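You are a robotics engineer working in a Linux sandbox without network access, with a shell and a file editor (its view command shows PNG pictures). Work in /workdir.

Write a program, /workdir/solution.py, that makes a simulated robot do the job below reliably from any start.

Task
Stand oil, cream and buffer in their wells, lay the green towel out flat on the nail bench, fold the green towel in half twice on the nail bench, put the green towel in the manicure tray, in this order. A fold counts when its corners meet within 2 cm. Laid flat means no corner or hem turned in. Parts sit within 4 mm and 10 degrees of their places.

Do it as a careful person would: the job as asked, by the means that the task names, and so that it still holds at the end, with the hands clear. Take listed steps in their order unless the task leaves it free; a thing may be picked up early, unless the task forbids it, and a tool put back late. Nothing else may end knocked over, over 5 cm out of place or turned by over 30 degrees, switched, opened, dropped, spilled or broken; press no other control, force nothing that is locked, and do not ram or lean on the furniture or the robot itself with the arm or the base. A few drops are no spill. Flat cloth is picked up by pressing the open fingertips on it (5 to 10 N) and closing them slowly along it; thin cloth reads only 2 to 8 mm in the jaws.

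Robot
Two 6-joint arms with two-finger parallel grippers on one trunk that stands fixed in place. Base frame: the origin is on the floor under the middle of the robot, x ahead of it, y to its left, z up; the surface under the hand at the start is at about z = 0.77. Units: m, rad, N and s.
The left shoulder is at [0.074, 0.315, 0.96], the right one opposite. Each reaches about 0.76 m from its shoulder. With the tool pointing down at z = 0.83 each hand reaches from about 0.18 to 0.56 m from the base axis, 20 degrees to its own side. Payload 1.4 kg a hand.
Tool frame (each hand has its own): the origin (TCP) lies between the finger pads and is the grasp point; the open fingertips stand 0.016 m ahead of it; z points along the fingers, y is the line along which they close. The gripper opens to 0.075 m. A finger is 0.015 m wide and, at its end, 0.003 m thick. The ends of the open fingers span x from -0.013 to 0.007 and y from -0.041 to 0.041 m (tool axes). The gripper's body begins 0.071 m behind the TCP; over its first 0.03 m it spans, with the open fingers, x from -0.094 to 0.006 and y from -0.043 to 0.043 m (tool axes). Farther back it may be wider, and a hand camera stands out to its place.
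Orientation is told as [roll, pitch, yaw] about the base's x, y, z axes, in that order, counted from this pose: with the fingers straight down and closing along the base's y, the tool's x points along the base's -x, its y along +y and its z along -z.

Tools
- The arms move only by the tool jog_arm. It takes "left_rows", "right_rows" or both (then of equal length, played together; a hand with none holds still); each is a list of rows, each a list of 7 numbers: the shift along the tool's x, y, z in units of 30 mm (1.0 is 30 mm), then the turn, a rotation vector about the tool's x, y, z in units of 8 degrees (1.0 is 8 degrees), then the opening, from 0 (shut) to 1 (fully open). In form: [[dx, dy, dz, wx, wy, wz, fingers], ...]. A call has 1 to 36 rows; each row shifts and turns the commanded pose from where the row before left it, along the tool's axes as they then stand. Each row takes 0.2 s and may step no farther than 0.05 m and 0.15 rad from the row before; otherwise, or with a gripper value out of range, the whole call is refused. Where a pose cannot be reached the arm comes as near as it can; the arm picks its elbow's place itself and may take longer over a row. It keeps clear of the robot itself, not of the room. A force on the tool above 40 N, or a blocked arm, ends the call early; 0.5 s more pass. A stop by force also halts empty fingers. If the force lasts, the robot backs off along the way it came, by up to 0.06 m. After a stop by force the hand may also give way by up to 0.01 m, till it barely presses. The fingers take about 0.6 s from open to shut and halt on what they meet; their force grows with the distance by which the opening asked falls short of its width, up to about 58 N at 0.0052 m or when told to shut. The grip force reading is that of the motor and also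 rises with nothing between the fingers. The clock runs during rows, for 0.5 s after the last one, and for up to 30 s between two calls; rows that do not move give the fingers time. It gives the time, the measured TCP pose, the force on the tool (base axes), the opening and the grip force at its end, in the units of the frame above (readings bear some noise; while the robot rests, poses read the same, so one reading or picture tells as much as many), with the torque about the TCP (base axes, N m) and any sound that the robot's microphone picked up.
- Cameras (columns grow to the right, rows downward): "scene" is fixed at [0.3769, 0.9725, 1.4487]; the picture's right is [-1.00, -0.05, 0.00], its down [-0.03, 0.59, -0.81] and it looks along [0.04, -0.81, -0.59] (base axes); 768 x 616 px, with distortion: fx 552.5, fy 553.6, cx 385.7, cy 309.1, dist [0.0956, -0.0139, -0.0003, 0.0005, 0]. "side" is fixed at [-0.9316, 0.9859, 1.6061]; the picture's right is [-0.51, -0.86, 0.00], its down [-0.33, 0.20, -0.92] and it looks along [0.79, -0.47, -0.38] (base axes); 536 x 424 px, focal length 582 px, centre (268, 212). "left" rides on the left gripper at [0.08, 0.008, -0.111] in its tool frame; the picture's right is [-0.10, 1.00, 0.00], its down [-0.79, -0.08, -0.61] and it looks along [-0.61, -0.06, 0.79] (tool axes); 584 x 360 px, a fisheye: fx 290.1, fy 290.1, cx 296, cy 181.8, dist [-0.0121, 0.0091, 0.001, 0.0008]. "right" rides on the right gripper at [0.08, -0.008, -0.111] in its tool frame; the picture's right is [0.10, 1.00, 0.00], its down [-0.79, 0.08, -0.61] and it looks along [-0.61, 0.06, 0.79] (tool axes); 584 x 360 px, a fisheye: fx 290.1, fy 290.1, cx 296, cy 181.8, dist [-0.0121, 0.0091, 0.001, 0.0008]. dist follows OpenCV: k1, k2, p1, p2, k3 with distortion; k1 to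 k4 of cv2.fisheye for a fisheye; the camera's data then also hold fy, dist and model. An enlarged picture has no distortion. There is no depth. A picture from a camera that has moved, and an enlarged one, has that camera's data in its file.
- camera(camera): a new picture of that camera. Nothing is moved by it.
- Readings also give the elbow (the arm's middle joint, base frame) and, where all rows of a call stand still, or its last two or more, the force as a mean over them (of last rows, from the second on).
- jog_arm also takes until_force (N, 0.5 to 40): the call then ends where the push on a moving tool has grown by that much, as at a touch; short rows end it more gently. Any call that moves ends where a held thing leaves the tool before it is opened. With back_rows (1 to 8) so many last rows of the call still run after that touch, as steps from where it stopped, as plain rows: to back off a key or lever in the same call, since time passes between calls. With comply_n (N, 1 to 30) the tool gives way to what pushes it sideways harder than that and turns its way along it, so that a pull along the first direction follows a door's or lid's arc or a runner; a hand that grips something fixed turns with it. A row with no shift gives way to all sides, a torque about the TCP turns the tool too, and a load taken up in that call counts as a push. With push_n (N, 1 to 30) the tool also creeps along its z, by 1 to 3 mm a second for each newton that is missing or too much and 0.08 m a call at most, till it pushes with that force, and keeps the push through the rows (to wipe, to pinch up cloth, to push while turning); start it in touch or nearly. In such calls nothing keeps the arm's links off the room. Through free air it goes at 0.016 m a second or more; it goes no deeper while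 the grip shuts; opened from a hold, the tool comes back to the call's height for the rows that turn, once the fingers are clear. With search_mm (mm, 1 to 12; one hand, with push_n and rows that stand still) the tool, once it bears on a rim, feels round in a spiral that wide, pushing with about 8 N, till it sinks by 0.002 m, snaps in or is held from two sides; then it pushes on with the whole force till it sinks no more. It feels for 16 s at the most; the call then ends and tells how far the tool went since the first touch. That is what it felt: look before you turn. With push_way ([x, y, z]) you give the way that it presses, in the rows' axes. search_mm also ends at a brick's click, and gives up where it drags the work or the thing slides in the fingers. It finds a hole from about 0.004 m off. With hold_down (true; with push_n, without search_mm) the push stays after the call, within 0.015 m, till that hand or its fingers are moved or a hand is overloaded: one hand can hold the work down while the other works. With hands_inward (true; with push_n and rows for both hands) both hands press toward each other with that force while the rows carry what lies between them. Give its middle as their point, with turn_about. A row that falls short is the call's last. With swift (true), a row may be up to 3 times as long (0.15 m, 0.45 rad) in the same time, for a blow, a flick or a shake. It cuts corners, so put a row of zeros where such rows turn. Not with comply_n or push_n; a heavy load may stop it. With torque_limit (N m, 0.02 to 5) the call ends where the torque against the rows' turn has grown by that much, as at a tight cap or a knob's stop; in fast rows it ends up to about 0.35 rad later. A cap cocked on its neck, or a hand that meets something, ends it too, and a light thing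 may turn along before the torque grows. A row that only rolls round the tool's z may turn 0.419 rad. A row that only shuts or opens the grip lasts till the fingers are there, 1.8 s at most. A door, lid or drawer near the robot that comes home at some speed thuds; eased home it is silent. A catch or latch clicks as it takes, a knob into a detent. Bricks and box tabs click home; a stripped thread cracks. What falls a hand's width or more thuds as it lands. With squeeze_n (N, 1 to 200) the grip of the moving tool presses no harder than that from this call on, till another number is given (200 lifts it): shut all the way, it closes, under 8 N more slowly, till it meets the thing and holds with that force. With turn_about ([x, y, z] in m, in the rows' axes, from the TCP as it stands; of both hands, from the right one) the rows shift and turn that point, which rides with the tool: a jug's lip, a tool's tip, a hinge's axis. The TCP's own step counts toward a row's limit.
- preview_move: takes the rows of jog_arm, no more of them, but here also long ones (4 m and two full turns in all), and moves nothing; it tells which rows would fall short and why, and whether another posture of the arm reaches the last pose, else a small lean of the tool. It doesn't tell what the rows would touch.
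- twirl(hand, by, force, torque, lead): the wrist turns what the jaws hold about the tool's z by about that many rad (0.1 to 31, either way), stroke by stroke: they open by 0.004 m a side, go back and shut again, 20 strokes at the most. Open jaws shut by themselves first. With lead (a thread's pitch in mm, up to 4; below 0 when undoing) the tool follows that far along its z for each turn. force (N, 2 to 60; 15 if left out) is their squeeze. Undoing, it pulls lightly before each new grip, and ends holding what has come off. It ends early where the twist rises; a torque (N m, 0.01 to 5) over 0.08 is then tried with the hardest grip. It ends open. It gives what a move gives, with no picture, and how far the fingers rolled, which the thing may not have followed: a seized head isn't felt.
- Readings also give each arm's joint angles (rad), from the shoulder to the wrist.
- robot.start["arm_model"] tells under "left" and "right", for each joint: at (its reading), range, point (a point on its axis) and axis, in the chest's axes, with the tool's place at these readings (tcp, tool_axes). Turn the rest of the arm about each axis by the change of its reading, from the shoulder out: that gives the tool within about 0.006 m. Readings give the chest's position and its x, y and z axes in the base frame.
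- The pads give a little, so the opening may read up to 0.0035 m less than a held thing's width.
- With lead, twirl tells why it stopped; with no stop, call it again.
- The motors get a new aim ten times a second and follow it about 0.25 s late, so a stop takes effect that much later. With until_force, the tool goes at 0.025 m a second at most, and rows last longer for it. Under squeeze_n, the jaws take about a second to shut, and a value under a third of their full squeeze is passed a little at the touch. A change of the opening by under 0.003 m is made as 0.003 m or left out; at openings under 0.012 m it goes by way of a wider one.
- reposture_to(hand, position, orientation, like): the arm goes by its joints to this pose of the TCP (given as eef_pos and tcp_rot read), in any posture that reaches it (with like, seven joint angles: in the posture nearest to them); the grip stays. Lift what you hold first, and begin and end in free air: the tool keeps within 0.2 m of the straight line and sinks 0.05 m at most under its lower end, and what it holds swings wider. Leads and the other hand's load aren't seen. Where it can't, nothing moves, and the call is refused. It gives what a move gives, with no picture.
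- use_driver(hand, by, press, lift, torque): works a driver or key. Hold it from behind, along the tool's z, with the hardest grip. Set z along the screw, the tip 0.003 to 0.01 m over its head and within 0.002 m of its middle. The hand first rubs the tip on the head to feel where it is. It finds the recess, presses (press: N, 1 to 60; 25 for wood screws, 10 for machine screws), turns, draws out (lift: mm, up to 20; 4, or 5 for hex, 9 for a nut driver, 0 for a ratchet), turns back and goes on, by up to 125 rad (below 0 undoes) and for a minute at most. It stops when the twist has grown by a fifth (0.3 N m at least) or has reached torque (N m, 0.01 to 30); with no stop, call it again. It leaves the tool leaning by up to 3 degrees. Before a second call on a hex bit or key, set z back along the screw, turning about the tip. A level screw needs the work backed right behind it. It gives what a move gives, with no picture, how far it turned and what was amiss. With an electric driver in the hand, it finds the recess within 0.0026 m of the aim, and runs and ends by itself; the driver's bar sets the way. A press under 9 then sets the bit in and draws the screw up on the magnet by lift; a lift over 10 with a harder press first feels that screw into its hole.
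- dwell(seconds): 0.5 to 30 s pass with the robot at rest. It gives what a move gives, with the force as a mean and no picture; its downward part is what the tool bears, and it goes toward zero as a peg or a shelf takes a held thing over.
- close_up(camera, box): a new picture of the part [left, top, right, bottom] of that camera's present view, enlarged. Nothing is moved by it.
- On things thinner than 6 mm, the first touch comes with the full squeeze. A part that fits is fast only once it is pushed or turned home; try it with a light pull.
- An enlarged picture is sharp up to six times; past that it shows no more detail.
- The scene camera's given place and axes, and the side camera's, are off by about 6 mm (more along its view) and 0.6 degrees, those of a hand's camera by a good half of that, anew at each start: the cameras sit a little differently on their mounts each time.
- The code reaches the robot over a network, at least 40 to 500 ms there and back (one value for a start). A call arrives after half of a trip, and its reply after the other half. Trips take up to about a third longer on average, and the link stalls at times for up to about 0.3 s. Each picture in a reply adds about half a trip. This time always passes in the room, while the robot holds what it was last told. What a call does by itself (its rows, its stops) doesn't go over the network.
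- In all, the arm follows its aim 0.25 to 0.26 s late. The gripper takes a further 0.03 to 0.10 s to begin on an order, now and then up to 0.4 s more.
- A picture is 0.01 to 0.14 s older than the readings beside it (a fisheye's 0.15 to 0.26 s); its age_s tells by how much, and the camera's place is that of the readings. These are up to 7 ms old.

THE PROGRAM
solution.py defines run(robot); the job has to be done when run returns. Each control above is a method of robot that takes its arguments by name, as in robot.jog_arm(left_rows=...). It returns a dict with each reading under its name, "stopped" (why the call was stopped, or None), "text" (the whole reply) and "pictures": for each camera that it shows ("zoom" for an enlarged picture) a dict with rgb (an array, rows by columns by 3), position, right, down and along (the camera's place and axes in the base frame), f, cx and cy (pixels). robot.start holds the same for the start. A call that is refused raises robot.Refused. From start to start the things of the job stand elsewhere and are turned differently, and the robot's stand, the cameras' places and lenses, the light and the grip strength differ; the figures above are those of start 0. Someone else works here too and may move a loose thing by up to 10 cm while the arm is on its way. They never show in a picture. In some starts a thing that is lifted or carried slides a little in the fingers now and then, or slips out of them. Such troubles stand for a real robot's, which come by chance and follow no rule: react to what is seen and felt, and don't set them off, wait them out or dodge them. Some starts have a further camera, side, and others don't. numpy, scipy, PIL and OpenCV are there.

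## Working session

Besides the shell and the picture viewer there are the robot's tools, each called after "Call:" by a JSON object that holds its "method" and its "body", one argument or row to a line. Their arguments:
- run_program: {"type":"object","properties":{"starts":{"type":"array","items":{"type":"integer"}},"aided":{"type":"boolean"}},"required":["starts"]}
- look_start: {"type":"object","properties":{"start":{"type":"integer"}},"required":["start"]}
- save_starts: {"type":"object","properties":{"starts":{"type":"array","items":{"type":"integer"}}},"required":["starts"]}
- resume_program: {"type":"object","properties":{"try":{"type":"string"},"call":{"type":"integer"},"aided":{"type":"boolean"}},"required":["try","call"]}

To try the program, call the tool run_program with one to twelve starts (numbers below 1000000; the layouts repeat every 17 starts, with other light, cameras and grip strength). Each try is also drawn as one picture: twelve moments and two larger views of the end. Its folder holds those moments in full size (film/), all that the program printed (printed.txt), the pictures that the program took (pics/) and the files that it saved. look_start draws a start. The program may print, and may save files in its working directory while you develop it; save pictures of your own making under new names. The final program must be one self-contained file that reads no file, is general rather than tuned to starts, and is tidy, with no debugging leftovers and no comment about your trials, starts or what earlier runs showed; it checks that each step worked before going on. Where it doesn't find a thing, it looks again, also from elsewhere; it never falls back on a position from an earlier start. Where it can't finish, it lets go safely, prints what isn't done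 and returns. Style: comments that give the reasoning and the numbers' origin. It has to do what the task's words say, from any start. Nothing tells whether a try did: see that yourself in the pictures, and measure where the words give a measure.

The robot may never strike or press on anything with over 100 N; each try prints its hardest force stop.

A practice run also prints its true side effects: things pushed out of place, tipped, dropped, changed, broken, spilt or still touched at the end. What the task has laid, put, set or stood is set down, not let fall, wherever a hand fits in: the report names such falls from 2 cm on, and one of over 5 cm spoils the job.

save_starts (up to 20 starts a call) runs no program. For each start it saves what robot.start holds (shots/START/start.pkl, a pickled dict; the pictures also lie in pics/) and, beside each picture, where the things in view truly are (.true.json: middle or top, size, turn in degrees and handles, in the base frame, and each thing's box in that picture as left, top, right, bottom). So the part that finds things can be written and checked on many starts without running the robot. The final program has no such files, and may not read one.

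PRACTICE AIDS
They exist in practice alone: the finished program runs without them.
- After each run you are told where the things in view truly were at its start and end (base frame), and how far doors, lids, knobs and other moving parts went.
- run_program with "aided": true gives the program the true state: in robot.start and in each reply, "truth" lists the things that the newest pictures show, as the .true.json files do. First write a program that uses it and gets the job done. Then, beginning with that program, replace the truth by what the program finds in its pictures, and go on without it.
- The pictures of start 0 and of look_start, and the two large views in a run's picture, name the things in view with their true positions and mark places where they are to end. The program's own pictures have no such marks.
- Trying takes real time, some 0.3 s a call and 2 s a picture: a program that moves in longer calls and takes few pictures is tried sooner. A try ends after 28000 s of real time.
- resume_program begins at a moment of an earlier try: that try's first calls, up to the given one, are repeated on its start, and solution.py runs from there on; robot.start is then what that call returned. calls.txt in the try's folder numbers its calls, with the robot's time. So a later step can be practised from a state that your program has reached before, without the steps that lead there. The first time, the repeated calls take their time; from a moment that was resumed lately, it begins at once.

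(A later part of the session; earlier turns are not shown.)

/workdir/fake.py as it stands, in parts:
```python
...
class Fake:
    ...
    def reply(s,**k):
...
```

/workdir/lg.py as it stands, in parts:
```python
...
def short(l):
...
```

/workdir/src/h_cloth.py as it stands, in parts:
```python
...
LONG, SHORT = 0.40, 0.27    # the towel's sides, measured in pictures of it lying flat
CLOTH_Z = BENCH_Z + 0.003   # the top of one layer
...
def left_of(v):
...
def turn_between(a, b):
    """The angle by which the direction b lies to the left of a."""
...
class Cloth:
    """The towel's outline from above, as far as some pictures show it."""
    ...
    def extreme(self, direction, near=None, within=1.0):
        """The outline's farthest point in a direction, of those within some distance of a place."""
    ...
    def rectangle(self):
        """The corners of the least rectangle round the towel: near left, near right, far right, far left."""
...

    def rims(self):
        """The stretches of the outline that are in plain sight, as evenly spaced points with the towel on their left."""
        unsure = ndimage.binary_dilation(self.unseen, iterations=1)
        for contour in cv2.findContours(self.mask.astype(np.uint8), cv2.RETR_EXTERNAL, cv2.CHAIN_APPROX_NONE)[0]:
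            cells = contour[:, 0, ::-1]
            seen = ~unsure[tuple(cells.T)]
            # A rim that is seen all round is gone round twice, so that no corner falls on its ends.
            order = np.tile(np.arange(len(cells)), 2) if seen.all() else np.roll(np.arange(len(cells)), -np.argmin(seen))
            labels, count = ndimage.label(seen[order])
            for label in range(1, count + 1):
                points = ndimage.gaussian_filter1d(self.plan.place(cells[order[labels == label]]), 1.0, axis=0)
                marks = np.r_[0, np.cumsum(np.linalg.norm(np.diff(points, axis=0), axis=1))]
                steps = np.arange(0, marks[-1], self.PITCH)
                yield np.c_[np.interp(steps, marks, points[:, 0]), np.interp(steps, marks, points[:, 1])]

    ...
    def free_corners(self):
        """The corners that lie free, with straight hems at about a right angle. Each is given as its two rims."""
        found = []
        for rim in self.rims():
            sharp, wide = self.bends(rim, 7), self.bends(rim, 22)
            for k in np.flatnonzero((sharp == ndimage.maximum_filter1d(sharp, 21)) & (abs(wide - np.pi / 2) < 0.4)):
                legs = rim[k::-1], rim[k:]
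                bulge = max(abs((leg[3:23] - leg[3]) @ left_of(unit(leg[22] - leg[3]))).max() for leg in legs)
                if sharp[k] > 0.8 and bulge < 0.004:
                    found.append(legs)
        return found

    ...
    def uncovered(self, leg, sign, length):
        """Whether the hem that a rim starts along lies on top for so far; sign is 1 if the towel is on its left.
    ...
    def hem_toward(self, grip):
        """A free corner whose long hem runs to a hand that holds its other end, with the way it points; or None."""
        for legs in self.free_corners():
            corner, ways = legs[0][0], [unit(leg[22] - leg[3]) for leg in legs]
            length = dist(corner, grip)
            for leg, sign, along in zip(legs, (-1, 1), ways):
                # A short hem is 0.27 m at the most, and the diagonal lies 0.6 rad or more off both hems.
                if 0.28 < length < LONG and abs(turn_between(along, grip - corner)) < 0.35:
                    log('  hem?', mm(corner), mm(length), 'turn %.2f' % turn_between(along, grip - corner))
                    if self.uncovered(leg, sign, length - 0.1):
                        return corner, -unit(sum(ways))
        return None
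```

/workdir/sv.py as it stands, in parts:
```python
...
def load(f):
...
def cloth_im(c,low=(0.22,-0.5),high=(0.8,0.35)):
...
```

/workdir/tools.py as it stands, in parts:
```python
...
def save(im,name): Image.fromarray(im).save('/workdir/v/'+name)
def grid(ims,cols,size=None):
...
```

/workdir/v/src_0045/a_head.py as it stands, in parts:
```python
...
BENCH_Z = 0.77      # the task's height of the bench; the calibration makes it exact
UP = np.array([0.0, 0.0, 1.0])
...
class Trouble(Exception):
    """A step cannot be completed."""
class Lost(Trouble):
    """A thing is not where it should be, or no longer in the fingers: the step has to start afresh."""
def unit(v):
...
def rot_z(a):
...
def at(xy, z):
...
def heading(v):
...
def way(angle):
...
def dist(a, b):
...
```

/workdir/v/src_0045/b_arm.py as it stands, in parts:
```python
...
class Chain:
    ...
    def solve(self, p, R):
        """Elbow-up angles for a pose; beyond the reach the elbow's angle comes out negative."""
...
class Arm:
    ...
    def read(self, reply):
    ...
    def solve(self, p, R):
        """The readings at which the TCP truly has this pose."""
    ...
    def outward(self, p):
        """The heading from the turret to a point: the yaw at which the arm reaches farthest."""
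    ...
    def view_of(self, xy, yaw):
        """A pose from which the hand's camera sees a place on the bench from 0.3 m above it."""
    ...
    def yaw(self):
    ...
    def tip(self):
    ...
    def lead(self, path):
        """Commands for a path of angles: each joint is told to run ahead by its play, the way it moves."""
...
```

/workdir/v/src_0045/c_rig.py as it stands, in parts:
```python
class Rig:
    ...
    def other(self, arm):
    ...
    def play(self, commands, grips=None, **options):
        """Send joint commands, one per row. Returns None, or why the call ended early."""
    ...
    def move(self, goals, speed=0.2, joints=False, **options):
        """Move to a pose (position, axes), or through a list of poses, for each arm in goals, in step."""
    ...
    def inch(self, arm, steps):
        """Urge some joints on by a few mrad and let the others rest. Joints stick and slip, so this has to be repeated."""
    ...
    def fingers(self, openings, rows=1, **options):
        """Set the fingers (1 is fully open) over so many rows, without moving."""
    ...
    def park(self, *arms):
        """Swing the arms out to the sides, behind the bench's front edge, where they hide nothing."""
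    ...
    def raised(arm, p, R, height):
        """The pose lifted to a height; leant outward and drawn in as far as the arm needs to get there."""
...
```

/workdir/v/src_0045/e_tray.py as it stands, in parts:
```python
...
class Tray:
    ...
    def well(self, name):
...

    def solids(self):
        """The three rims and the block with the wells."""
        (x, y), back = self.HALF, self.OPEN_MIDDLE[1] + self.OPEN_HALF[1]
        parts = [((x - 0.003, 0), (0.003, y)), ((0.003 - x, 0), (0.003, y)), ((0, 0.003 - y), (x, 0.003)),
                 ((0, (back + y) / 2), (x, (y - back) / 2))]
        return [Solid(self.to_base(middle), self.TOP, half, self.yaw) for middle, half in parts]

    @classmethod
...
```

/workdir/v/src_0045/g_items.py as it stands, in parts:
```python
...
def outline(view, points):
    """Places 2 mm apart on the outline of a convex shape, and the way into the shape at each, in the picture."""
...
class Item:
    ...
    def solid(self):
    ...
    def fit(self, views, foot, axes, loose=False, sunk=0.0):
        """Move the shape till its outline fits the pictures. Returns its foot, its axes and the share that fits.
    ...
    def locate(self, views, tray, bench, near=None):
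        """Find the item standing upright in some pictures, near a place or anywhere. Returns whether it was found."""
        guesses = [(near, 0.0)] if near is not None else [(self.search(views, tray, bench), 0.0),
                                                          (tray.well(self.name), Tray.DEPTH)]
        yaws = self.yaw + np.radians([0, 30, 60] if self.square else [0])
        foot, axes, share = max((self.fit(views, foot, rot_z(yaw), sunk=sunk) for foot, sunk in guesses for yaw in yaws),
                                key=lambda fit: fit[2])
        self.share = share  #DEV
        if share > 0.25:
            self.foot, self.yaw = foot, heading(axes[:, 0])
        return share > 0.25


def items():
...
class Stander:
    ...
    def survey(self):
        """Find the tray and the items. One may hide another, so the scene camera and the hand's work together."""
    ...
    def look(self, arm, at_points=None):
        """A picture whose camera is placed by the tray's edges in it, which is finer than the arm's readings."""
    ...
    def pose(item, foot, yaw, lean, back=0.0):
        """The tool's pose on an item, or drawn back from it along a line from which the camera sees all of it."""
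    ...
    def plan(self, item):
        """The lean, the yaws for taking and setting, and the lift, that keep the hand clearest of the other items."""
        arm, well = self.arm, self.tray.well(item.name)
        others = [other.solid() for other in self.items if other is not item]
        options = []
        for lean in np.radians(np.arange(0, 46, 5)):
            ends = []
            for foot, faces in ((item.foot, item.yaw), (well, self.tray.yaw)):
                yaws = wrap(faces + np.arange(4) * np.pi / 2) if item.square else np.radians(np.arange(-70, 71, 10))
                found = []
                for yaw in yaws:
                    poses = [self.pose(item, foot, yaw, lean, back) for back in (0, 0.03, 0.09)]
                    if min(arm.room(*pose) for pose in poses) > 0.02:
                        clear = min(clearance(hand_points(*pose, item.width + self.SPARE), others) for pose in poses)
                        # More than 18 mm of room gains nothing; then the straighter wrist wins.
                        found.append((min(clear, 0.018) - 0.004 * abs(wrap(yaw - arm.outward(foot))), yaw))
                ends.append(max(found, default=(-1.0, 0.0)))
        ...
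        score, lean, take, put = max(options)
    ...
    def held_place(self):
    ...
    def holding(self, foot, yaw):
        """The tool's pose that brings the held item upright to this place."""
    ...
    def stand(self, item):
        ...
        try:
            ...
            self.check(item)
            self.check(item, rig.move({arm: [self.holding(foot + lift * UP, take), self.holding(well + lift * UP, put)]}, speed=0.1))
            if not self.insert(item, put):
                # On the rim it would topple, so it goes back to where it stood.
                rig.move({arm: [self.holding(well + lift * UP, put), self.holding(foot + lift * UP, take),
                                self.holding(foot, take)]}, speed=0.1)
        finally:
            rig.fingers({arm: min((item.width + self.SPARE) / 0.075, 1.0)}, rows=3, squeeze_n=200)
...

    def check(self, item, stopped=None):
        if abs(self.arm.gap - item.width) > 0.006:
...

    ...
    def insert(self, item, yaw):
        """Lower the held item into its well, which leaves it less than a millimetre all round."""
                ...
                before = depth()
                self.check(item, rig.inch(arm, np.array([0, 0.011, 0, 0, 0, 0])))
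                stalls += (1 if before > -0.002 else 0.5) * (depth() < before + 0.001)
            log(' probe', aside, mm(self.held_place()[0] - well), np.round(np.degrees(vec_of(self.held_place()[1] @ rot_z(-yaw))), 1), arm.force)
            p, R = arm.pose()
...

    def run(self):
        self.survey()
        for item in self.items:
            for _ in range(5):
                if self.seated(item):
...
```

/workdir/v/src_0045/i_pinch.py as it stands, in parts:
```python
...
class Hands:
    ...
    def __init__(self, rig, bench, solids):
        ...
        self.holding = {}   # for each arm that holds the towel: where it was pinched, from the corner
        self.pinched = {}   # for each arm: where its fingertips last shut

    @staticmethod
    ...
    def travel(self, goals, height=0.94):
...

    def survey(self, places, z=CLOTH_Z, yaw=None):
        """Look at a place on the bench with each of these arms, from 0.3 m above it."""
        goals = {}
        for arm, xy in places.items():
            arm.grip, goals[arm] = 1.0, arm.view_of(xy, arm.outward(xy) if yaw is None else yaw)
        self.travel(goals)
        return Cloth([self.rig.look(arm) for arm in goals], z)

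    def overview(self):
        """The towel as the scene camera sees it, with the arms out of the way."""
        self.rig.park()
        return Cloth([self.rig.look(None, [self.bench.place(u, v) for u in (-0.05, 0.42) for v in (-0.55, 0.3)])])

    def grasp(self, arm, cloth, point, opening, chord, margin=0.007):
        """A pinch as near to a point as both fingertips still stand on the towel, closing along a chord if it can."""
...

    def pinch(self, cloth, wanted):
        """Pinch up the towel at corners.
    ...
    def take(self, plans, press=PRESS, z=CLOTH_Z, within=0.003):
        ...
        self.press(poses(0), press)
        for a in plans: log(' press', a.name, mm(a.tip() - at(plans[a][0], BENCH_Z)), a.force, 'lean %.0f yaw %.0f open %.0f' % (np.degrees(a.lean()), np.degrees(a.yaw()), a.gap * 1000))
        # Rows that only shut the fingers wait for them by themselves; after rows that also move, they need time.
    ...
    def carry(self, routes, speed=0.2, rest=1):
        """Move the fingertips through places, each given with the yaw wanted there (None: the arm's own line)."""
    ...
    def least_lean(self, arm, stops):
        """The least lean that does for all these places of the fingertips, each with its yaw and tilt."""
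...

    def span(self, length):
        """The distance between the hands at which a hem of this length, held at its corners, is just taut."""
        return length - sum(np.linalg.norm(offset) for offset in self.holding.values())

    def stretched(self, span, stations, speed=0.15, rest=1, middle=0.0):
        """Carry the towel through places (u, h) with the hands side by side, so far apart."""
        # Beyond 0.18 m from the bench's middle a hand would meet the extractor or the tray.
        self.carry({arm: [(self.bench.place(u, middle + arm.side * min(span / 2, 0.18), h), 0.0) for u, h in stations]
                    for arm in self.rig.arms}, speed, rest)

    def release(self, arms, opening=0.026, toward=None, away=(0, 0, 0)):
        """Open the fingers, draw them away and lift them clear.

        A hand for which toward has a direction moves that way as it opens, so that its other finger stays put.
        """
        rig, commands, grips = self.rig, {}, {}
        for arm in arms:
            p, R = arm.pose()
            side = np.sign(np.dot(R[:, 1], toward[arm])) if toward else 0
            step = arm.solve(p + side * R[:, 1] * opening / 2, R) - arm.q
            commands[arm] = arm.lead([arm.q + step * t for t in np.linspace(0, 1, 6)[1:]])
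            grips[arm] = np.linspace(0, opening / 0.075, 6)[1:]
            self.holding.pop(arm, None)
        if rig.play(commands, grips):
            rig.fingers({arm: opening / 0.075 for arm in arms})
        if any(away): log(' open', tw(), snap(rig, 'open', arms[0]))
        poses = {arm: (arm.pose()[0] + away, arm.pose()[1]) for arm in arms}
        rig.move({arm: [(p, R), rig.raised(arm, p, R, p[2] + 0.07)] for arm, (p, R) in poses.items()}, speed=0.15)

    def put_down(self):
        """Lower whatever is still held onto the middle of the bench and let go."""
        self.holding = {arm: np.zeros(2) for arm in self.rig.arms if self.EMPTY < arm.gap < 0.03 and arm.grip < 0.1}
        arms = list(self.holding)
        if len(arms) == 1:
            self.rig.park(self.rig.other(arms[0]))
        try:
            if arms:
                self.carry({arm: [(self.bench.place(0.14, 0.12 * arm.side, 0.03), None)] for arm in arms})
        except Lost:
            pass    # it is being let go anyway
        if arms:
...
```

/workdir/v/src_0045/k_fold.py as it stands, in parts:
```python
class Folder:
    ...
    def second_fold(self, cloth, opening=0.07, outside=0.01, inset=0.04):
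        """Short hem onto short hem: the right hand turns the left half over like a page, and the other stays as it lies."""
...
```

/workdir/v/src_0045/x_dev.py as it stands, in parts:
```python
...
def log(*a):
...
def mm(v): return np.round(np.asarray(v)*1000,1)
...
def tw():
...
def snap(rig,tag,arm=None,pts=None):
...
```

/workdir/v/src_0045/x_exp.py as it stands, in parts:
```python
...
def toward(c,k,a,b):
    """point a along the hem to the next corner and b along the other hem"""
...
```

```bash
cd /workdir && python3 big.py 3 600 035_start12/s012 026_start12/s016 026_start12/s018 026_start12/s019 026_start12/s020 026_start12/s021; grep -n "def into_tray" -A32 runs/026_start12/solution.py | grep -n "route\|goal\|for s, h" 
```

```text
6
18:1838-        goal, put = tray.to_base(tray.OPEN_MIDDLE)[:2], heading(lengthwise) - np.pi / 2
19:1839-        route = [hands.pose(at(hands.pinched[arm] + 0.05 * along, BENCH_Z + 0.05), R)] + [
20:1840-            hands.pose(at(goal + s * lengthwise, BENCH_Z + h), hands.tilted(put, lean, -0.28))
21:1841-            for s, h in ((-0.25, 0.06), (-0.17, 0.065), (0.0, 0.06), (0.06, 0.045), (0.075, 0.022))]
22:1842-        hands.convey({arm: route[:4]}, 0.12)
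24:1844-        hands.convey({arm: route[4:]}, 0.1)
27:1847-        return hands.survey({arm: goal}, tray.FLOOR + 0.009)
```

View /workdir/v/a.png

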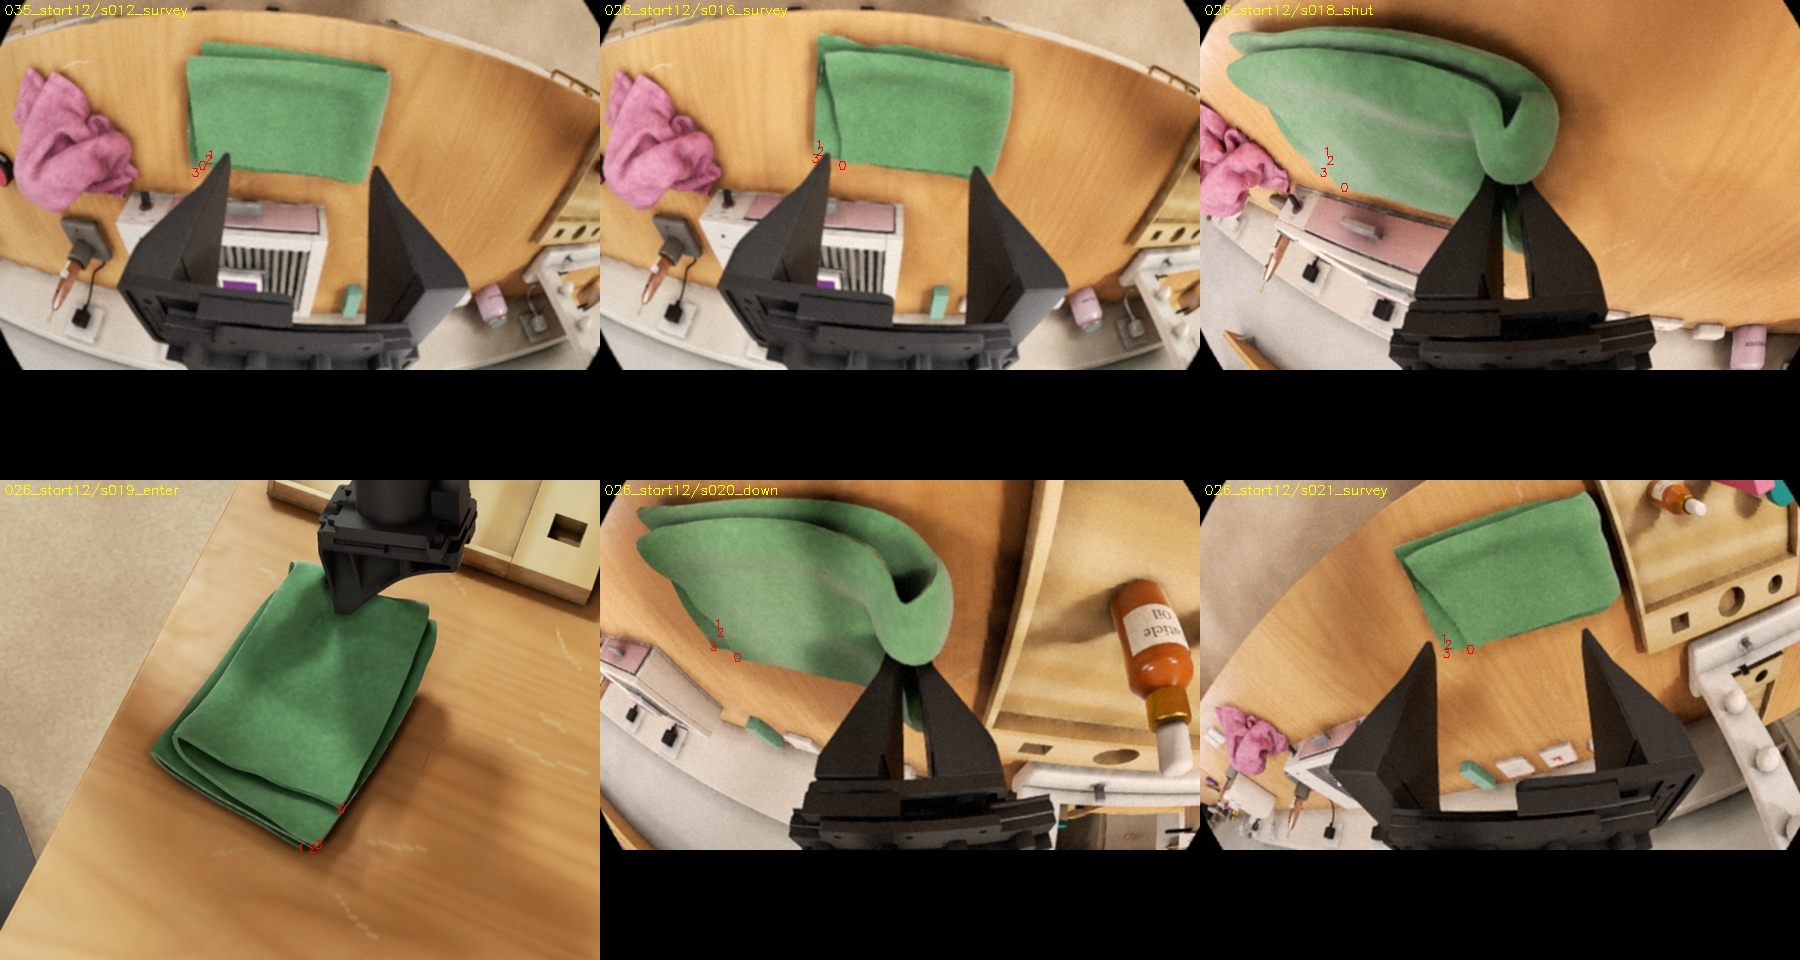

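```bash
cd /workdir && sed -n 62,114p src/f_cal.py; grep -h "survey \[" runs/0[0-2]*/log.txt | grep -o "('[a-z]*', [a-z0-9.()]*" | sed 's/np.float64(//; s/)//' | awk -F"[', ]+" '{printf "%s %.1f\n",$2,$3}' | sort | uniq -c | tr '\n' ';'; grep -h "survey \[\|lost:" runs/023*/log.txt | sed 's/np.float64//g' | cut -c1-220
```

```text
        log("tray", mm(tray.p), round(np.degrees(tray.yaw)), "support %.2f" % support)
        if support > 0.2:
            return tray, view
    raise Trouble("the manicure tray is not in sight")


def track_tray(rig, tray):
    """The tray as it stands now, and an enlarged picture of it and its surroundings from the scene camera."""
    for _ in range(3):
        rig.park()
        view = rig.look(None, tray.box(0.07, 0.1))
        given = copy.copy(view)
        count, _ = search_camera(view, tray, 0.012, 0.01)
        ends = given.on_level(view.project(tray.to_base([[-0.1, 0, 0], [0.1, 0, 0]])), Tray.TOP)
        now = Tray(ends.mean(0), heading(ends[1] - ends[0]))
        log(' tray', count, mm(now.p - tray.p), round(np.degrees(wrap(now.yaw - tray.yaw)), 2))
        if count >= 50 and np.abs(now.box(0) - tray.box(0)).max() < 0.002:
            return tray, view
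        tray = now if count >= 50 else find_tray(rig)[0]
    raise Trouble("the manicure tray cannot be made out")


def calibrate(rig):
    """Calibrate arms and cameras on the tray. Returns the tray and the pictures taken on the way."""
    # Each hand looks from three sides, so that the errors of its joints can be told apart; further places stand
    # by for pictures that do not fit. Given as x and y from the tray's middle, height, yaw and lean.
    stations = {rig.left: [(-0.04, 0.0, 0.97, 0, 12), (-0.04, -0.07, 0.96, 45, 15), (-0.08, -0.28, 0.95, 5, 15),
                           (-0.06, 0.04, 0.99, -25, 15), (-0.07, -0.14, 0.98, 25, 15)],
                rig.right: [(-0.03, -0.2, 0.96, 50, 15), (0.0, -0.22, 0.93, 15, 30), (-0.08, -0.3, 0.95, 75, 10),
                            (-0.06, -0.17, 0.98, 35, 20), (-0.05, -0.26, 0.97, 60, 20)]}
    for _ in range(3):
        tray, first = find_tray(rig)
        calibration, views = Calibration(rig, tray), [first]
        for arm in rig.arms:
            arm.fence = tray.p[:2] + [0.158, -0.25]     # until the mirror is seen: all that lies behind the tray
        rig.park()
        calibration.look(None, 0.015, 0.01)
        for arm, places in stations.items():
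            fitted = 0
            for dx, dy, z, yaw, least in places:
                p, yaw = at(tray.p[:2] + [dx, dy], z), np.radians(yaw)
                lean = arm.least_lean(p, yaw, np.radians(least), np.radians(least + 40))
                if fitted < 3 and lean is not None:
                    rig.travel({arm: (p, aim(yaw, lean))}, rest=2)
                    fitted += calibration.look(arm, *((0.06, 0.012) if fitted else (0.2, 0.03)))
            rig.park(arm)
        # The tray is the gauge, so it must have stood still: the scene camera has to agree with itself.
        views += [seen[0] for seen in calibration.seen]
        if calibration.look(None, 0.015, 0.01) and all(sum(v.arm is arm for v in views) >= 2 for arm in rig.arms):
            for view in views:
                view.p, view.R = rig.camera_pose(view)
            return calibration.tray, views
    raise Trouble("the cameras cannot be calibrated on the tray")
      3 buffer 0.1;      9 buffer 0.2;      7 buffer 0.5;      2 buffer 0.6;      2 buffer 0.7;     22 buffer 0.8;     34 buffer 0.9;      3 buffer 1.0;      2 cream 0.4;      6 cream 0.5;     14 cream 0.6;     24 cream 0.7;     28 cream 0.8;      8 cream 0.9;      2 oil 0.2;      2 oil 0.3;     25 oil 0.4;     34 oil 0.5;     19 oil 0.6; 307.2   38 #134 survey [('oil', (0.4), [(-0.7), (-0.6), (0.0)]), ('cream', (0.54), [(-0.0), (1.2), (0.0)]), ('buffer', (0.83), [(-0.1), (-0.0), (0.0), (-0.8)])]
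 351.1  199 #160 survey [('oil', (0.25), [(-166.5), (-157.8), (0.0)]), ('cream', (0.57), [(0.1), (0.9), (0.0)]), ('buffer', (0.91), [(-0.2), (0.3), (0.0), (-0.8)])]
 361.6  230 #164 survey [('oil', (0.36), [(-1.5), (1.4), (0.0)]), ('cream', (0.57), [(0.1), (0.9), (0.0)]), ('buffer', (0.91), [(-0.2), (0.3), (0.0), (-0.8)])]
 440.1  498 #218 survey [('oil', (0.37), [(-1.2), (0.9), (0.0)]), ('cream', (0.47), [(-0.9), (-0.1), (0.0)]), ('buffer', (0.88), [(-0.2), (-0.3), (0.0), (-1.1)])]
 491.4  612 #253 survey [('oil', (0.22), [(-1.2), (0.9), (0.0)]), ('cream', (0.41), [(-1.3), (-0.1), (0.0)]), ('buffer', (0.55), [(-0.6), (-0.2), (0.0), (-2.2)])]
 502.8  640 #257 survey [('oil', (0.4), [(-1.4), (1.2), (0.0)]), ('cream', (0.41), [(-1.3), (-0.1), (0.0)]), ('buffer', (0.55), [(-0.6), (-0.2), (0.0), (-2.2)])]
```

```bash
cd /workdir && python3 - <<'EOF'
import re
def sub(path,old,new):
    s=open(path).read(); assert s.count(old)==1,(path,old,s.count(old)); open(path,'w').write(s.replace(old,new))
# items
p='src/g_items.py'
sub(p,'''        foot, axes, share = max((self.fit(views, foot, rot_z(yaw), sunk=sunk) for foot, sunk in guesses for yaw in yaws),
                                key=lambda fit: fit[2])
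        self.share = share  #DEV
        if share > 0.25:
            self.foot, self.yaw = foot, heading(axes[:, 0])
        return share > 0.25
''','''        fits = [(*self.fit(views, foot, rot_z(yaw), sunk=sunk), sunk) for foot, sunk in guesses for yaw in yaws]
        # Chance edges fit a quarter of an outline at the most; in a well, where less of it shows, there are none.
        margins = [share - (0.25 if sunk else 0.3) for _, _, share, sunk in fits]
        foot, axes = fits[np.argmax(margins)][:2]
        self.share = fits[np.argmax(margins)][2]  #DEV
        if max(margins) > 0:
            self.foot, self.yaw = foot, heading(axes[:, 0])
        return max(margins) > 0
''')
sub(p,'''            self.check(item, rig.move({arm: [self.holding(foot + lift * UP, take), self.holding(well + lift * UP, put)]}, speed=0.1))
            if not self.insert(item, put):
                # On the rim it would topple, so it goes back to where it stood.
                rig.move({arm: [self.holding(well + lift * UP, put), self.holding(foot + lift * UP, take),
                                self.holding(foot, take)]}, speed=0.1)
''','''            raised = self.holding(foot + lift * UP, take)
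            stopped = rig.move({arm: [raised, self.holding(well + lift * UP, put)]}, speed=0.1)
            self.check(item)
            if stopped or not self.insert(item, put):
                # On the rim it would topple, so it goes back to where it stood.
                rig.move({arm: [self.holding(at(self.held_place()[0], well[2] + lift), put),
                                self.holding(foot + lift * UP, take), self.holding(foot, take)]}, speed=0.1)
''')
sub(p,'def check(self, item, stopped=None):','def check(self, item):')
sub(p,'''                self.check(item, rig.inch(arm, np.array([0, 0.011, 0, 0, 0, 0])))
''','''                rig.inch(arm, np.array([0, 0.011, 0, 0, 0, 0]))
                self.check(item)
''')
sub(p,'''    def run(self):
        self.survey()
        for item in self.items:
''','''    def solids(self):
        return self.tray.solids() + [item.solid() for item in self.items]

    def run(self):
        self.survey()
        for item in self.items:
''')
# cloth
p='src/h_cloth.py'
sub(p,'''    def rims(self):''','''    def box_corner(self, about, outward, ahead):
        """Where the towel ends in two directions at right angles, close to a corner that lies about there."""
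        about = self.extreme(outward + ahead, about, 0.04)
        own = (self.outline - about) @ np.c_[outward, ahead]
        return about + np.percentile(own[np.linalg.norm(own, axis=1) < 0.045], 93, axis=0) @ [outward, ahead]

    def quadrangle(self):
        """The corners in which four straight hems would meet, and how far the outline strays from these at the worst."""
        box, lines, strays = self.rectangle(), [], []
        for a, b in zip(box, np.roll(box, -1, axis=0)):
            axes = np.array([unit(b - a), left_of(unit(b - a))])
            along, depth = ((self.outline - a) @ axes.T).T
            own = (depth < 0.04) & (along > 0.04) & (along < dist(a, b) - 0.04)
            if own.sum() < 20:
                return box, np.inf
            # A hem may be bowed a little, as the towel shears easily.
            curve = np.polynomial.Polynomial.fit(along[own], depth[own], 2)
            strays.append(np.percentile(abs(curve(along[own]) - depth[own]), 98))
            steps = np.arange(-0.03, dist(a, b) + 0.03, 0.001)
            lines.append(a + np.c_[steps, curve(steps)] @ axes)
        corners = []
        for before, after in zip(lines[-1:] + lines[:-1], lines):
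            apart = np.linalg.norm(before[-80:, None] - after[:80], axis=-1)
            corners.append(after[np.argmin(apart.min(0))])
            strays.append(np.linalg.norm(self.outline - corners[-1], axis=1).min())
        log('  strays', mm(strays))
        return np.array(corners), max(strays)

    def rims(self):''')
sub(p,'''        for legs in self.free_corners():
            corner, ways = legs[0][0], [unit(leg[22] - leg[3]) for leg in legs]
            length = dist(corner, grip)
            for leg, sign, along in zip(legs, (-1, 1), ways):
                # A short hem is 0.27 m at the most, and the diagonal lies 0.6 rad or more off both hems.
                if 0.28 < length < LONG and abs(turn_between(along, grip - corner)) < 0.35:
                    log('  hem?', mm(corner), mm(length), 'turn %.2f' % turn_between(along, grip - corner))
                    if self.uncovered(leg, sign, length - 0.1):
                        return corner, -unit(sum(ways))
        return None
''','''        options = []
        for corner, pointing, legs in self.free_corners():
            length = dist(corner, grip)
            for leg, sign in zip(legs, (-1, 1)):
                # A short hem is 0.27 m at the most, and the diagonal lies 0.6 rad or more off both hems.
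                turn = abs(turn_between(leg[22] - leg[3], grip - corner))
                if 0.28 < length < LONG and turn < 0.4 and self.uncovered(leg, sign, length - 0.1):
                    log('  hem?', mm(corner), mm(length), 'turn %.2f' % turn)
                    options.append((turn, corner, pointing))
        return min(options, key=lambda option: option[0])[1:] if options else None
''')
sub(p,'''        """The corners that lie free, with straight hems at about a right angle. Each is given as its two rims."""''',
'''        """The corners that lie free, with straight hems at about a right angle: place, way it points, and both rims."""''')
sub(p,'''                    found.append(legs)
''','''                    found.append((rim[k], -unit(sum(unit(leg[22] - leg[3]) for leg in legs)), legs))
''')
# hands
p='src/i_pinch.py'
sub(p,'''        self.pinched = {}   # for each arm: where its fingertips last shut
''','''        self.pressed, self.pinched = {}, {}     # for each arm: where its fingertips last pressed, and where they shut
''')
sub(p,'''    def survey(self, places, z=CLOTH_Z, yaw=None):
        """Look at a place on the bench with each of these arms, from 0.3 m above it."""
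        goals = {}
        for arm, xy in places.items():
            arm.grip, goals[arm] = 1.0, arm.view_of(xy, arm.outward(xy) if yaw is None else yaw)
        self.travel(goals)
        return Cloth([self.rig.look(arm) for arm in goals], z)

    def overview(self):
        """The towel as the scene camera sees it, with the arms out of the way."""
        self.rig.park()
        return Cloth([self.rig.look(None, [self.bench.place(u, v) for u in (-0.05, 0.42) for v in (-0.55, 0.3)])])
''','''    def survey(self, places, z=CLOTH_Z, yaw=None, twice=False):
        """Look at a place on the bench with each of these arms, from 0.3 m above it.

        A second picture, with the fingers shut, shows what the open ones hide.
        """
        goals = {}
        for arm, xy in places.items():
            arm.grip, goals[arm] = 1.0, arm.view_of(xy[:2], arm.outward(xy) if yaw is None else yaw)
        self.travel(goals)
        views = [self.rig.look(arm) for arm in goals]
        if twice:
            self.rig.fingers({arm: 0.17 for arm in goals})
            views += [self.rig.look(arm) for arm in goals]
        return Cloth(views, z)

    def overview(self):
        """The towel as the scene camera sees it, with the arms out of the way."""
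        self.rig.park()
        return Cloth([self.rig.look(None, [self.bench.place(u, v) for u in (-0.05, 0.42) for v in (-0.6, 0.6)])])
''')
sub(p,'''    def pinch(self, cloth, wanted):''','''    def can_pinch(self, arm, cloth, corner, chord):
        """Whether an arm finds a pinch close to a corner."""
        try:
            return dist(self.grasp(arm, cloth, corner, self.OPENING, chord)[0], corner) < 0.06
        except Lost:
            return False

    def pinch(self, cloth, wanted):''')
sub(p,'''        for a in plans: log(' press',''','''        self.pressed = {arm: arm.tip()[:2] for arm in plans}
        for a in plans: log(' press',''')
s=open(p).read()
s=s[:s.index('    def span(self, length):')]+'''    def span(self, length):
        """The distance between the hands at which a hem of this length, held at its corners, is just taut."""
        return length - sum(np.linalg.norm(offset) for offset in self.holding.values())

    def stretched(self, span, stations, speed=0.15, rest=1):
        """Carry the towel through places (u, h) with the hands side by side, so far apart."""
        # Beyond 0.17 m from the bench's middle a hand would meet the extractor or the tray; within 0.11 m, its fellow.
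        self.carry({arm: [(self.bench.place(u, arm.side * np.clip(span / 2, 0.11, 0.17), h), 0.0) for u, h in stations]
                    for arm in self.rig.arms}, speed, rest)

    def release(self, arms, opening=0.026, toward=None, away=(0, 0, 0)):
        """Open the fingers, draw them away and lift them clear.

        A hand for which toward has a direction moves that way as it opens, so that its other finger stays put.
        """
        rig, commands, grips = self.rig, {}, {}
        for arm in arms:
            p, R = arm.pose()
            side = np.sign(np.dot(R[:, 1], toward[arm])) if toward else 0
            step = arm.solve(p + side * R[:, 1] * opening / 2, R) - arm.q
            commands[arm] = arm.lead([arm.q + step * t for t in np.linspace(0, 1, 6)[1:]])
            grips[arm] = np.linspace(0, opening / 0.075, 6)[1:]
            self.holding.pop(arm, None)
        if rig.play(commands, grips):
            rig.fingers({arm: opening / 0.075 for arm in arms})
        if any(away): log(' open', tw(), snap(rig, 'open', arms[0]))
        poses = {arm: (arm.pose()[0] + away, arm.pose()[1]) for arm in arms}
        rig.move({arm: [(p, R), rig.raised(arm, p, R, p[2] + 0.07)] for arm, (p, R) in poses.items()}, speed=0.15)

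    def put_down(self):
        """Lower whatever is still held onto the bench and let go: where it is, if that is low and over the bench."""
        arms = [arm for arm in self.rig.arms if arm.grip < 0.1]
        held = [arm for arm in arms if arm.gap > self.EMPTY]
        self.holding = {}
        try:
            if any(arm.tip()[2] > BENCH_Z + 0.1 or arm.tip()[0] < self.bench.edge for arm in held):
                if len(held) == 1:
                    self.rig.park(self.rig.other(held[0]))
                # Drawn inward first, what hangs over the bench's edge is pulled up onto it.
                self.carry({arm: [(self.bench.place(u, 0.12 * arm.side, h), None) for u, h in ((0.15, 0.3), (0.2, 0.025))]
                            for arm in held})
            elif held:
                self.rig.move({arm: self.pose(at(arm.tip(), BENCH_Z + 0.025), arm.pose()[1]) for arm in held}, speed=0.1)
        except Lost:
            pass    # it is being let go anyway
        if arms:
            self.release(arms, 0.04)
'''
open(p,'w').write(s)
EOF
cat > src/j_spread.py <<'EOF'


class Spreader:
    """Lays the towel out flat, with its long sides along the bench.

    Whatever the towel hangs from, its lowest point is a true corner, and when it is then drawn down onto the bench
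    that corner trails. So each lay hands over a corner to pinch for the next, till both ends of a long hem are held.
    """

    def __init__(self, hands):
        self.hands, self.rig, self.bench = hands, hands.rig, hands.bench
        self.drags = 0

    def inspect(self):
        """The towel as both hands see it; if they do not, the scene camera shows them where to look."""
        hands = self.hands
        cloth = hands.survey({arm: self.bench.place(0.09, 0.17 * arm.side) for arm in self.rig.arms}, yaw=0.0, twice=True)
        if cloth.area < 0.1 * LONG * SHORT:
            cloth = hands.overview()
            if cloth.area < 0.05 * LONG * SHORT:
                raise Lost("the towel is not in sight")
            cloth = hands.survey({self.rig.right: cloth.plan.xy[cloth.mask].mean(0)}, twice=True)
        return cloth

    def take_corner(self, cloth):
        """Take the towel with the right hand: by a corner that lies free, or else by a tip of its outline."""
        hands, arm, middle = self.hands, self.rig.right, cloth.plan.xy[cloth.mask].mean(0)
        self.drags += 1
        tips = [(cloth.extreme(way(angle)), way(angle)) for angle in np.radians(np.arange(0, 360, 30))]
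        corners = [corner[:2] for corner in cloth.free_corners()]
        # What sticks out farthest is likeliest to be a true corner. Now and then the order changes, to get out of a rut.
        for group in (corners, tips):
            group.sort(key=lambda tip: dist(tip[0], middle), reverse=self.drags % 4 != 0)
        for corner, pointing in corners + tips:
            if hands.can_pinch(arm, cloth, corner, -pointing):
                self.rig.park(self.rig.left)
                return hands.pinch(cloth, {arm: (corner, pointing, -pointing)})
        raise Lost("the towel lies out of the right hand's reach")

    def drag(self):
        """Hang the towel from the right hand and draw it down to the right. Returns the way to its trailing end."""
        arm, place = self.rig.right, self.bench.place
        # It hangs as far to the left as the arm gets, and comes down in front of the extractor. On a distant bench
        # it stays nearer the edge, so that the other hand can reach its end.
        u = np.clip(0.46 - self.bench.edge, 0.085, 0.125)
        v = next((v for v in np.arange(0.14, 0, -0.02)
                  if arm.least_lean(place(u, v, 0.49), arm.outward(place(u, v)), most=1.5) is not None), 0.0)
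        top, end = place(u, v, 0.49), place(min(u, 0.11), max(v - 0.5, -0.41), 0.02)
        self.hands.carry({arm: [(arm.tip() + [0, 0, 0.12], arm.yaw()), (top, None)]}, 0.25, rest=3)
        log(' hung', round(v, 2), mm(arm.gap), tw())
        # The hand's last turn decides which flap falls on top, so it differs from one drag to the next.
        self.hands.carry({arm: [(top - [0, 0, 0.035], None), (end, (-0.7, 0.0, 0.9)[self.drags % 3])]})
        log(' dragged', tw())
        return unit((top - end)[:2])

    def lay_outward(self, span):
        """Draw the hanging towel over the bench's edge and down, away from the robot: the edge combs its lower end back."""
        self.hands.stretched(span, [(0.08, 0.12), (0.06, 0.295), (-0.035, 0.295)], 0.2, 3)
        log(' hangs', mm(span), tw())
        self.hands.stretched(span, [(-0.035, 0.215), (0.1, 0.175), (0.29, 0.025)])
        log(' laid out', tw())

    def lay_inward(self, span):
        """Hang the towel over the place of its far hem and draw it down toward the robot."""
        hands = self.hands
        hands.stretched(span, [(0.1, 0.15), (0.25, SHORT + 0.03), (0.345, SHORT + 0.02)], 0.2, rest=3)
        log(' hangs in', tw())
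        # A shallow descent at the touch drags the lower hem a little, so that it cannot curl under.
        hands.stretched(span, [(0.27, SHORT - 0.035), (0.13, 0.12), (0.04, 0.02), (0.035, 0.006)], 0.12)
        log(' down', [mm(a.tip()) for a in self.rig.arms], tw())
        hands.release(self.rig.arms, hands.OPENING, {arm: (0, arm.side, 0) for arm in self.rig.arms})

    def join(self, arm, cloth, corner, pointing):
        """Take a corner with the free hand, and lay the towel out between the two."""
        hands, chord = self.hands, self.rig.other(arm).tip()[:2] - corner
        hands.pinch(cloth, {arm: (corner, pointing, chord)})
        # The towel has lain that long between the two places, so this span cannot strain it.
        self.lay_outward(np.linalg.norm(chord) - np.linalg.norm(hands.holding[arm]))

    def open_out(self):
        """With a corner in the right hand, try to get hold of both ends of a long hem, and lay the towel by them.

        If the left hand gets the opposite corner instead, the other two hang down as flaps and trail when laid. Each
        has a long hem to the hand on the far side from it, and can be taken in exchange if it lies on top.
        """
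        hands, (left, right) = self.hands, self.rig.arms
        pointing = self.drag()
        grip = right.tip()
        cloth = hands.survey({left: grip[:2] + 0.34 * pointing}, twice=True)
        tail = cloth.extreme(pointing)
        options = [cloth.hem_toward(grip[:2]), (tail, pointing)]
        log(' length', mm(dist(tail, grip[:2])), 'hem', options[0] is not None)
        option = next((option for option in options if option and dist(option[0], grip[:2]) > 0.27
                       and hands.can_pinch(left, cloth, option[0], -pointing)), None)
        if not option:
            raise Lost("no corner trails within the left hand's reach")
        hands.carry({right: [(grip + at(0.025 * pointing, 0), 0.0)]})   # slack for the pinch
        self.join(left, cloth, *option)
        # The hand with the poorer hold lets go: more than 6 mm in the jaws is more than one corner.
        arm = right if right.gap > max(0.006, left.gap) else left
        hands.release([arm])
        cloth = hands.survey({arm: self.bench.place(0.08, 0.05 * arm.side)}, yaw=0.0, twice=True)
        grip = self.rig.other(arm).tip()[:2]
        option = cloth.hem_toward(grip)
        log(' swap', arm.name, option is not None)
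        if option and hands.can_pinch(arm, cloth, option[0], grip - option[0]):
            self.join(arm, cloth, *option)
        hands.release(list(hands.holding))

    def near_hem(self, cloth):
        """What pinch() needs to take both ends of the hem next to the robot, or None if no long hem lies there."""
        pointing = {arm: np.array([-1.0, arm.side]) for arm in self.rig.arms}
        corners = {arm: cloth.extreme(pointing[arm]) for arm in pointing}
        wanted = {arm: (corners[arm], pointing[arm], corners[self.rig.other(arm)] - corners[arm]) for arm in corners}
        log('near hem', mm(dist(*corners.values())), 'area %.2f' % (cloth.area / LONG / SHORT))
        if cloth.area > 0.58 * LONG * SHORT and dist(*corners.values()) > LONG - 0.05 and all(
                self.hands.can_pinch(arm, cloth, corner, chord) for arm, (corner, _, chord) in wanted.items()):
            return wanted
        return None

    @staticmethod
    def is_flat(cloth):
        """A corner that is turned in is missing from the outline, and a hem that is turned in makes it short."""
        if cloth.area < 0.9 * LONG * SHORT:
            return False
        corners, stray = cloth.quadrangle()
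        sides = np.linalg.norm(corners - np.roll(corners, -1, axis=0), axis=1)
        log('flat?', mm(sides), mm(stray), 'area %.3f' % (cloth.area / LONG / SHORT))
        return stray < 0.009 and min(sides[::2]) > LONG - 0.008 and min(sides[1::2]) > SHORT - 0.012

    def run(self):
        """Returns the towel lying flat."""
        hands, lays = self.hands, 0
        for _ in range(24):
            try:
                cloth = self.inspect()
                log('inspect', tw())
                if self.is_flat(cloth):
                    return cloth
                if self.rig.reply['time'] > TMAX: break  #DEV
                hem = self.near_hem(cloth) if lays < 5 else None
                lays = lays + 1 if hem else 0
                if not hem:
                    self.take_corner(cloth)
                    self.open_out()
                    continue
                # Each long hem in turn gets to hang free and to trail; only the inward lay leaves the held one flat.
                hands.pinch(cloth, hem)
                if lays % 2:
                    self.lay_inward(hands.span(LONG))
                else:
                    self.lay_outward(hands.span(LONG))
                    hands.release(self.rig.arms)
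            except Lost as lost:
                log('LOST', lost)
                hands.put_down()
        raise Trouble("the towel does not come to lie flat")
EOF
./build.sh; cat > /tmp/t6.py <<'EOF'
import sys; sys.path.insert(0,'/workdir')
import os; os.chdir('/workdir')
from sv import *
S.log=lambda *a: print('   ',*a)
for run,a in (('018_start12',24),('035_start12',1),('018_start12',28),('018_start12',20),('018_start2',11),('026_start12',1)):
    c=S.Cloth([load(glob.glob(f'runs/{run}/s{k:03d}*')[0]) for k in (a,a+1)]); print(run,a,S.Spreader.is_flat(c),round(c.area/.108,2))
for run in ('035_start12','027_start12','026_start12'):
  for f in sorted(glob.glob(f'runs/{run}/s*second_fold.pkl')):
    v=load(f); d=v.d; C=(np.array(d['towel']['own_corners'])@d['gauge'][0].T+d['gauge'][1])[:,:2]; c=S.Cloth([v],S.CLOTH_Z+0.003)
    side=1 if d['gaps'][1]>0.02 else -1; o=np.array([0,side*1.0]); a=np.array([1.0,0]); k=np.argsort(-C[:,1]*side)[:2]
    e=c.box_corner(C[k].mean(0),o,a); print(f,'end',S.mm((C[k]-e)@o),'side',S.mm((C[k]-e)@a))
EOF
python3 /tmp/t6.py
```

```text
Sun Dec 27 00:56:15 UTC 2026
      strays [2.7 2.1 3.1 1.2 1.7 5.  0.6 7. ]
    flat? [408.3 255.4 419.5 264.9] 7.0 area 0.980
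018_start12 24 False 0.98
      strays [2.6 1.5 5.5 1.1 1.5 6.1 0.2 7.7]
    flat? [407.  258.4 414.8 266.8] 7.7 area 0.978
035_start12 1 True 0.98
018_start12 28 False 0.7
018_start12 20 False 0.78
018_start2 11 False 0.75
      strays [2.7 1.2 5.6 1.1 1.5 6.1 1.1 7.7]
    flat? [406.6 258.5 413.7 266.8] 7.7 area 0.978
026_start12 1 True 0.98
runs/035_start12/s007_second_fold.pkl end [ 4.2 -3.8] side [-11.7   2.3]
runs/035_start12/s009_second_fold.pkl end [-4.2 -7.2] side [-2.7 -7.6]
runs/027_start12/s007_second_fold.pkl end [3.2 0.2] side [-0.2 -8.2]
runs/026_start12/s007_second_fold.pkl end [3.7 0.7] side [ 3.7 -7.4]
```

```bash
cd /workdir && cat > /tmp/t7.py <<'EOF'
import sys; sys.path.insert(0,'/workdir')
import os; os.chdir('/workdir')
from sv import *
S.log=lambda *a: print('   ',*a)
ims=[]
for run,a in (('018_start12',24),('035_start12',1)):
    vs=[load(glob.glob(f'runs/{run}/s{k:03d}*')[0]) for k in (a,a+1)]; c=S.Cloth(vs); d=vs[0].d
    C=(np.array(d['towel']['own_corners'])@d['gauge'][0].T+d['gauge'][1]); print(S.mm(C)); Q,_=c.quadrangle(); print(S.mm(Q))
    low,high=np.array([0.33,-0.24]),np.array([0.7,0.3]); im=cv2.resize(cloth_im(c,low,high),None,fx=2.4,fy=2.4); px=lambda xy: tuple(int(t) for t in ((high-xy[:2])/0.0015*2.4)[::-1])
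    for q in C: cv2.circle(im,px(q),3,(255,255,255),-1)
    for q in Q: cv2.circle(im,px(q),5,(255,255,0),1)
    ims.append(im)
save(grid(ims,2),'a.png')
EOF
python3 /tmp/t7.py
```

```text
[[ 359.4  233.5  773. ]
 [ 367.7 -170.5  773. ]
 [ 631.7 -164.   773. ]
 [ 631.4  248.   773. ]]
      strays [2.7 2.1 3.1 1.2 1.7 5.  0.6 7. ]
[[ 367.4  237.2]
 [ 361.  -171.1]
 [ 616.3 -167.4]
 [ 632.   251.8]]
[[ 359.4  233.5  773. ]
 [ 367.7 -170.5  773. ]
 [ 631.7 -164.   773. ]
 [ 631.4  248.   773. ]]
      strays [2.6 1.5 5.5 1.1 1.5 6.1 0.2 7.7]
[[ 369.4  237. ]
 [ 361.4 -169.9]
 [ 619.7 -165. ]
 [ 636.   249.5]]
```

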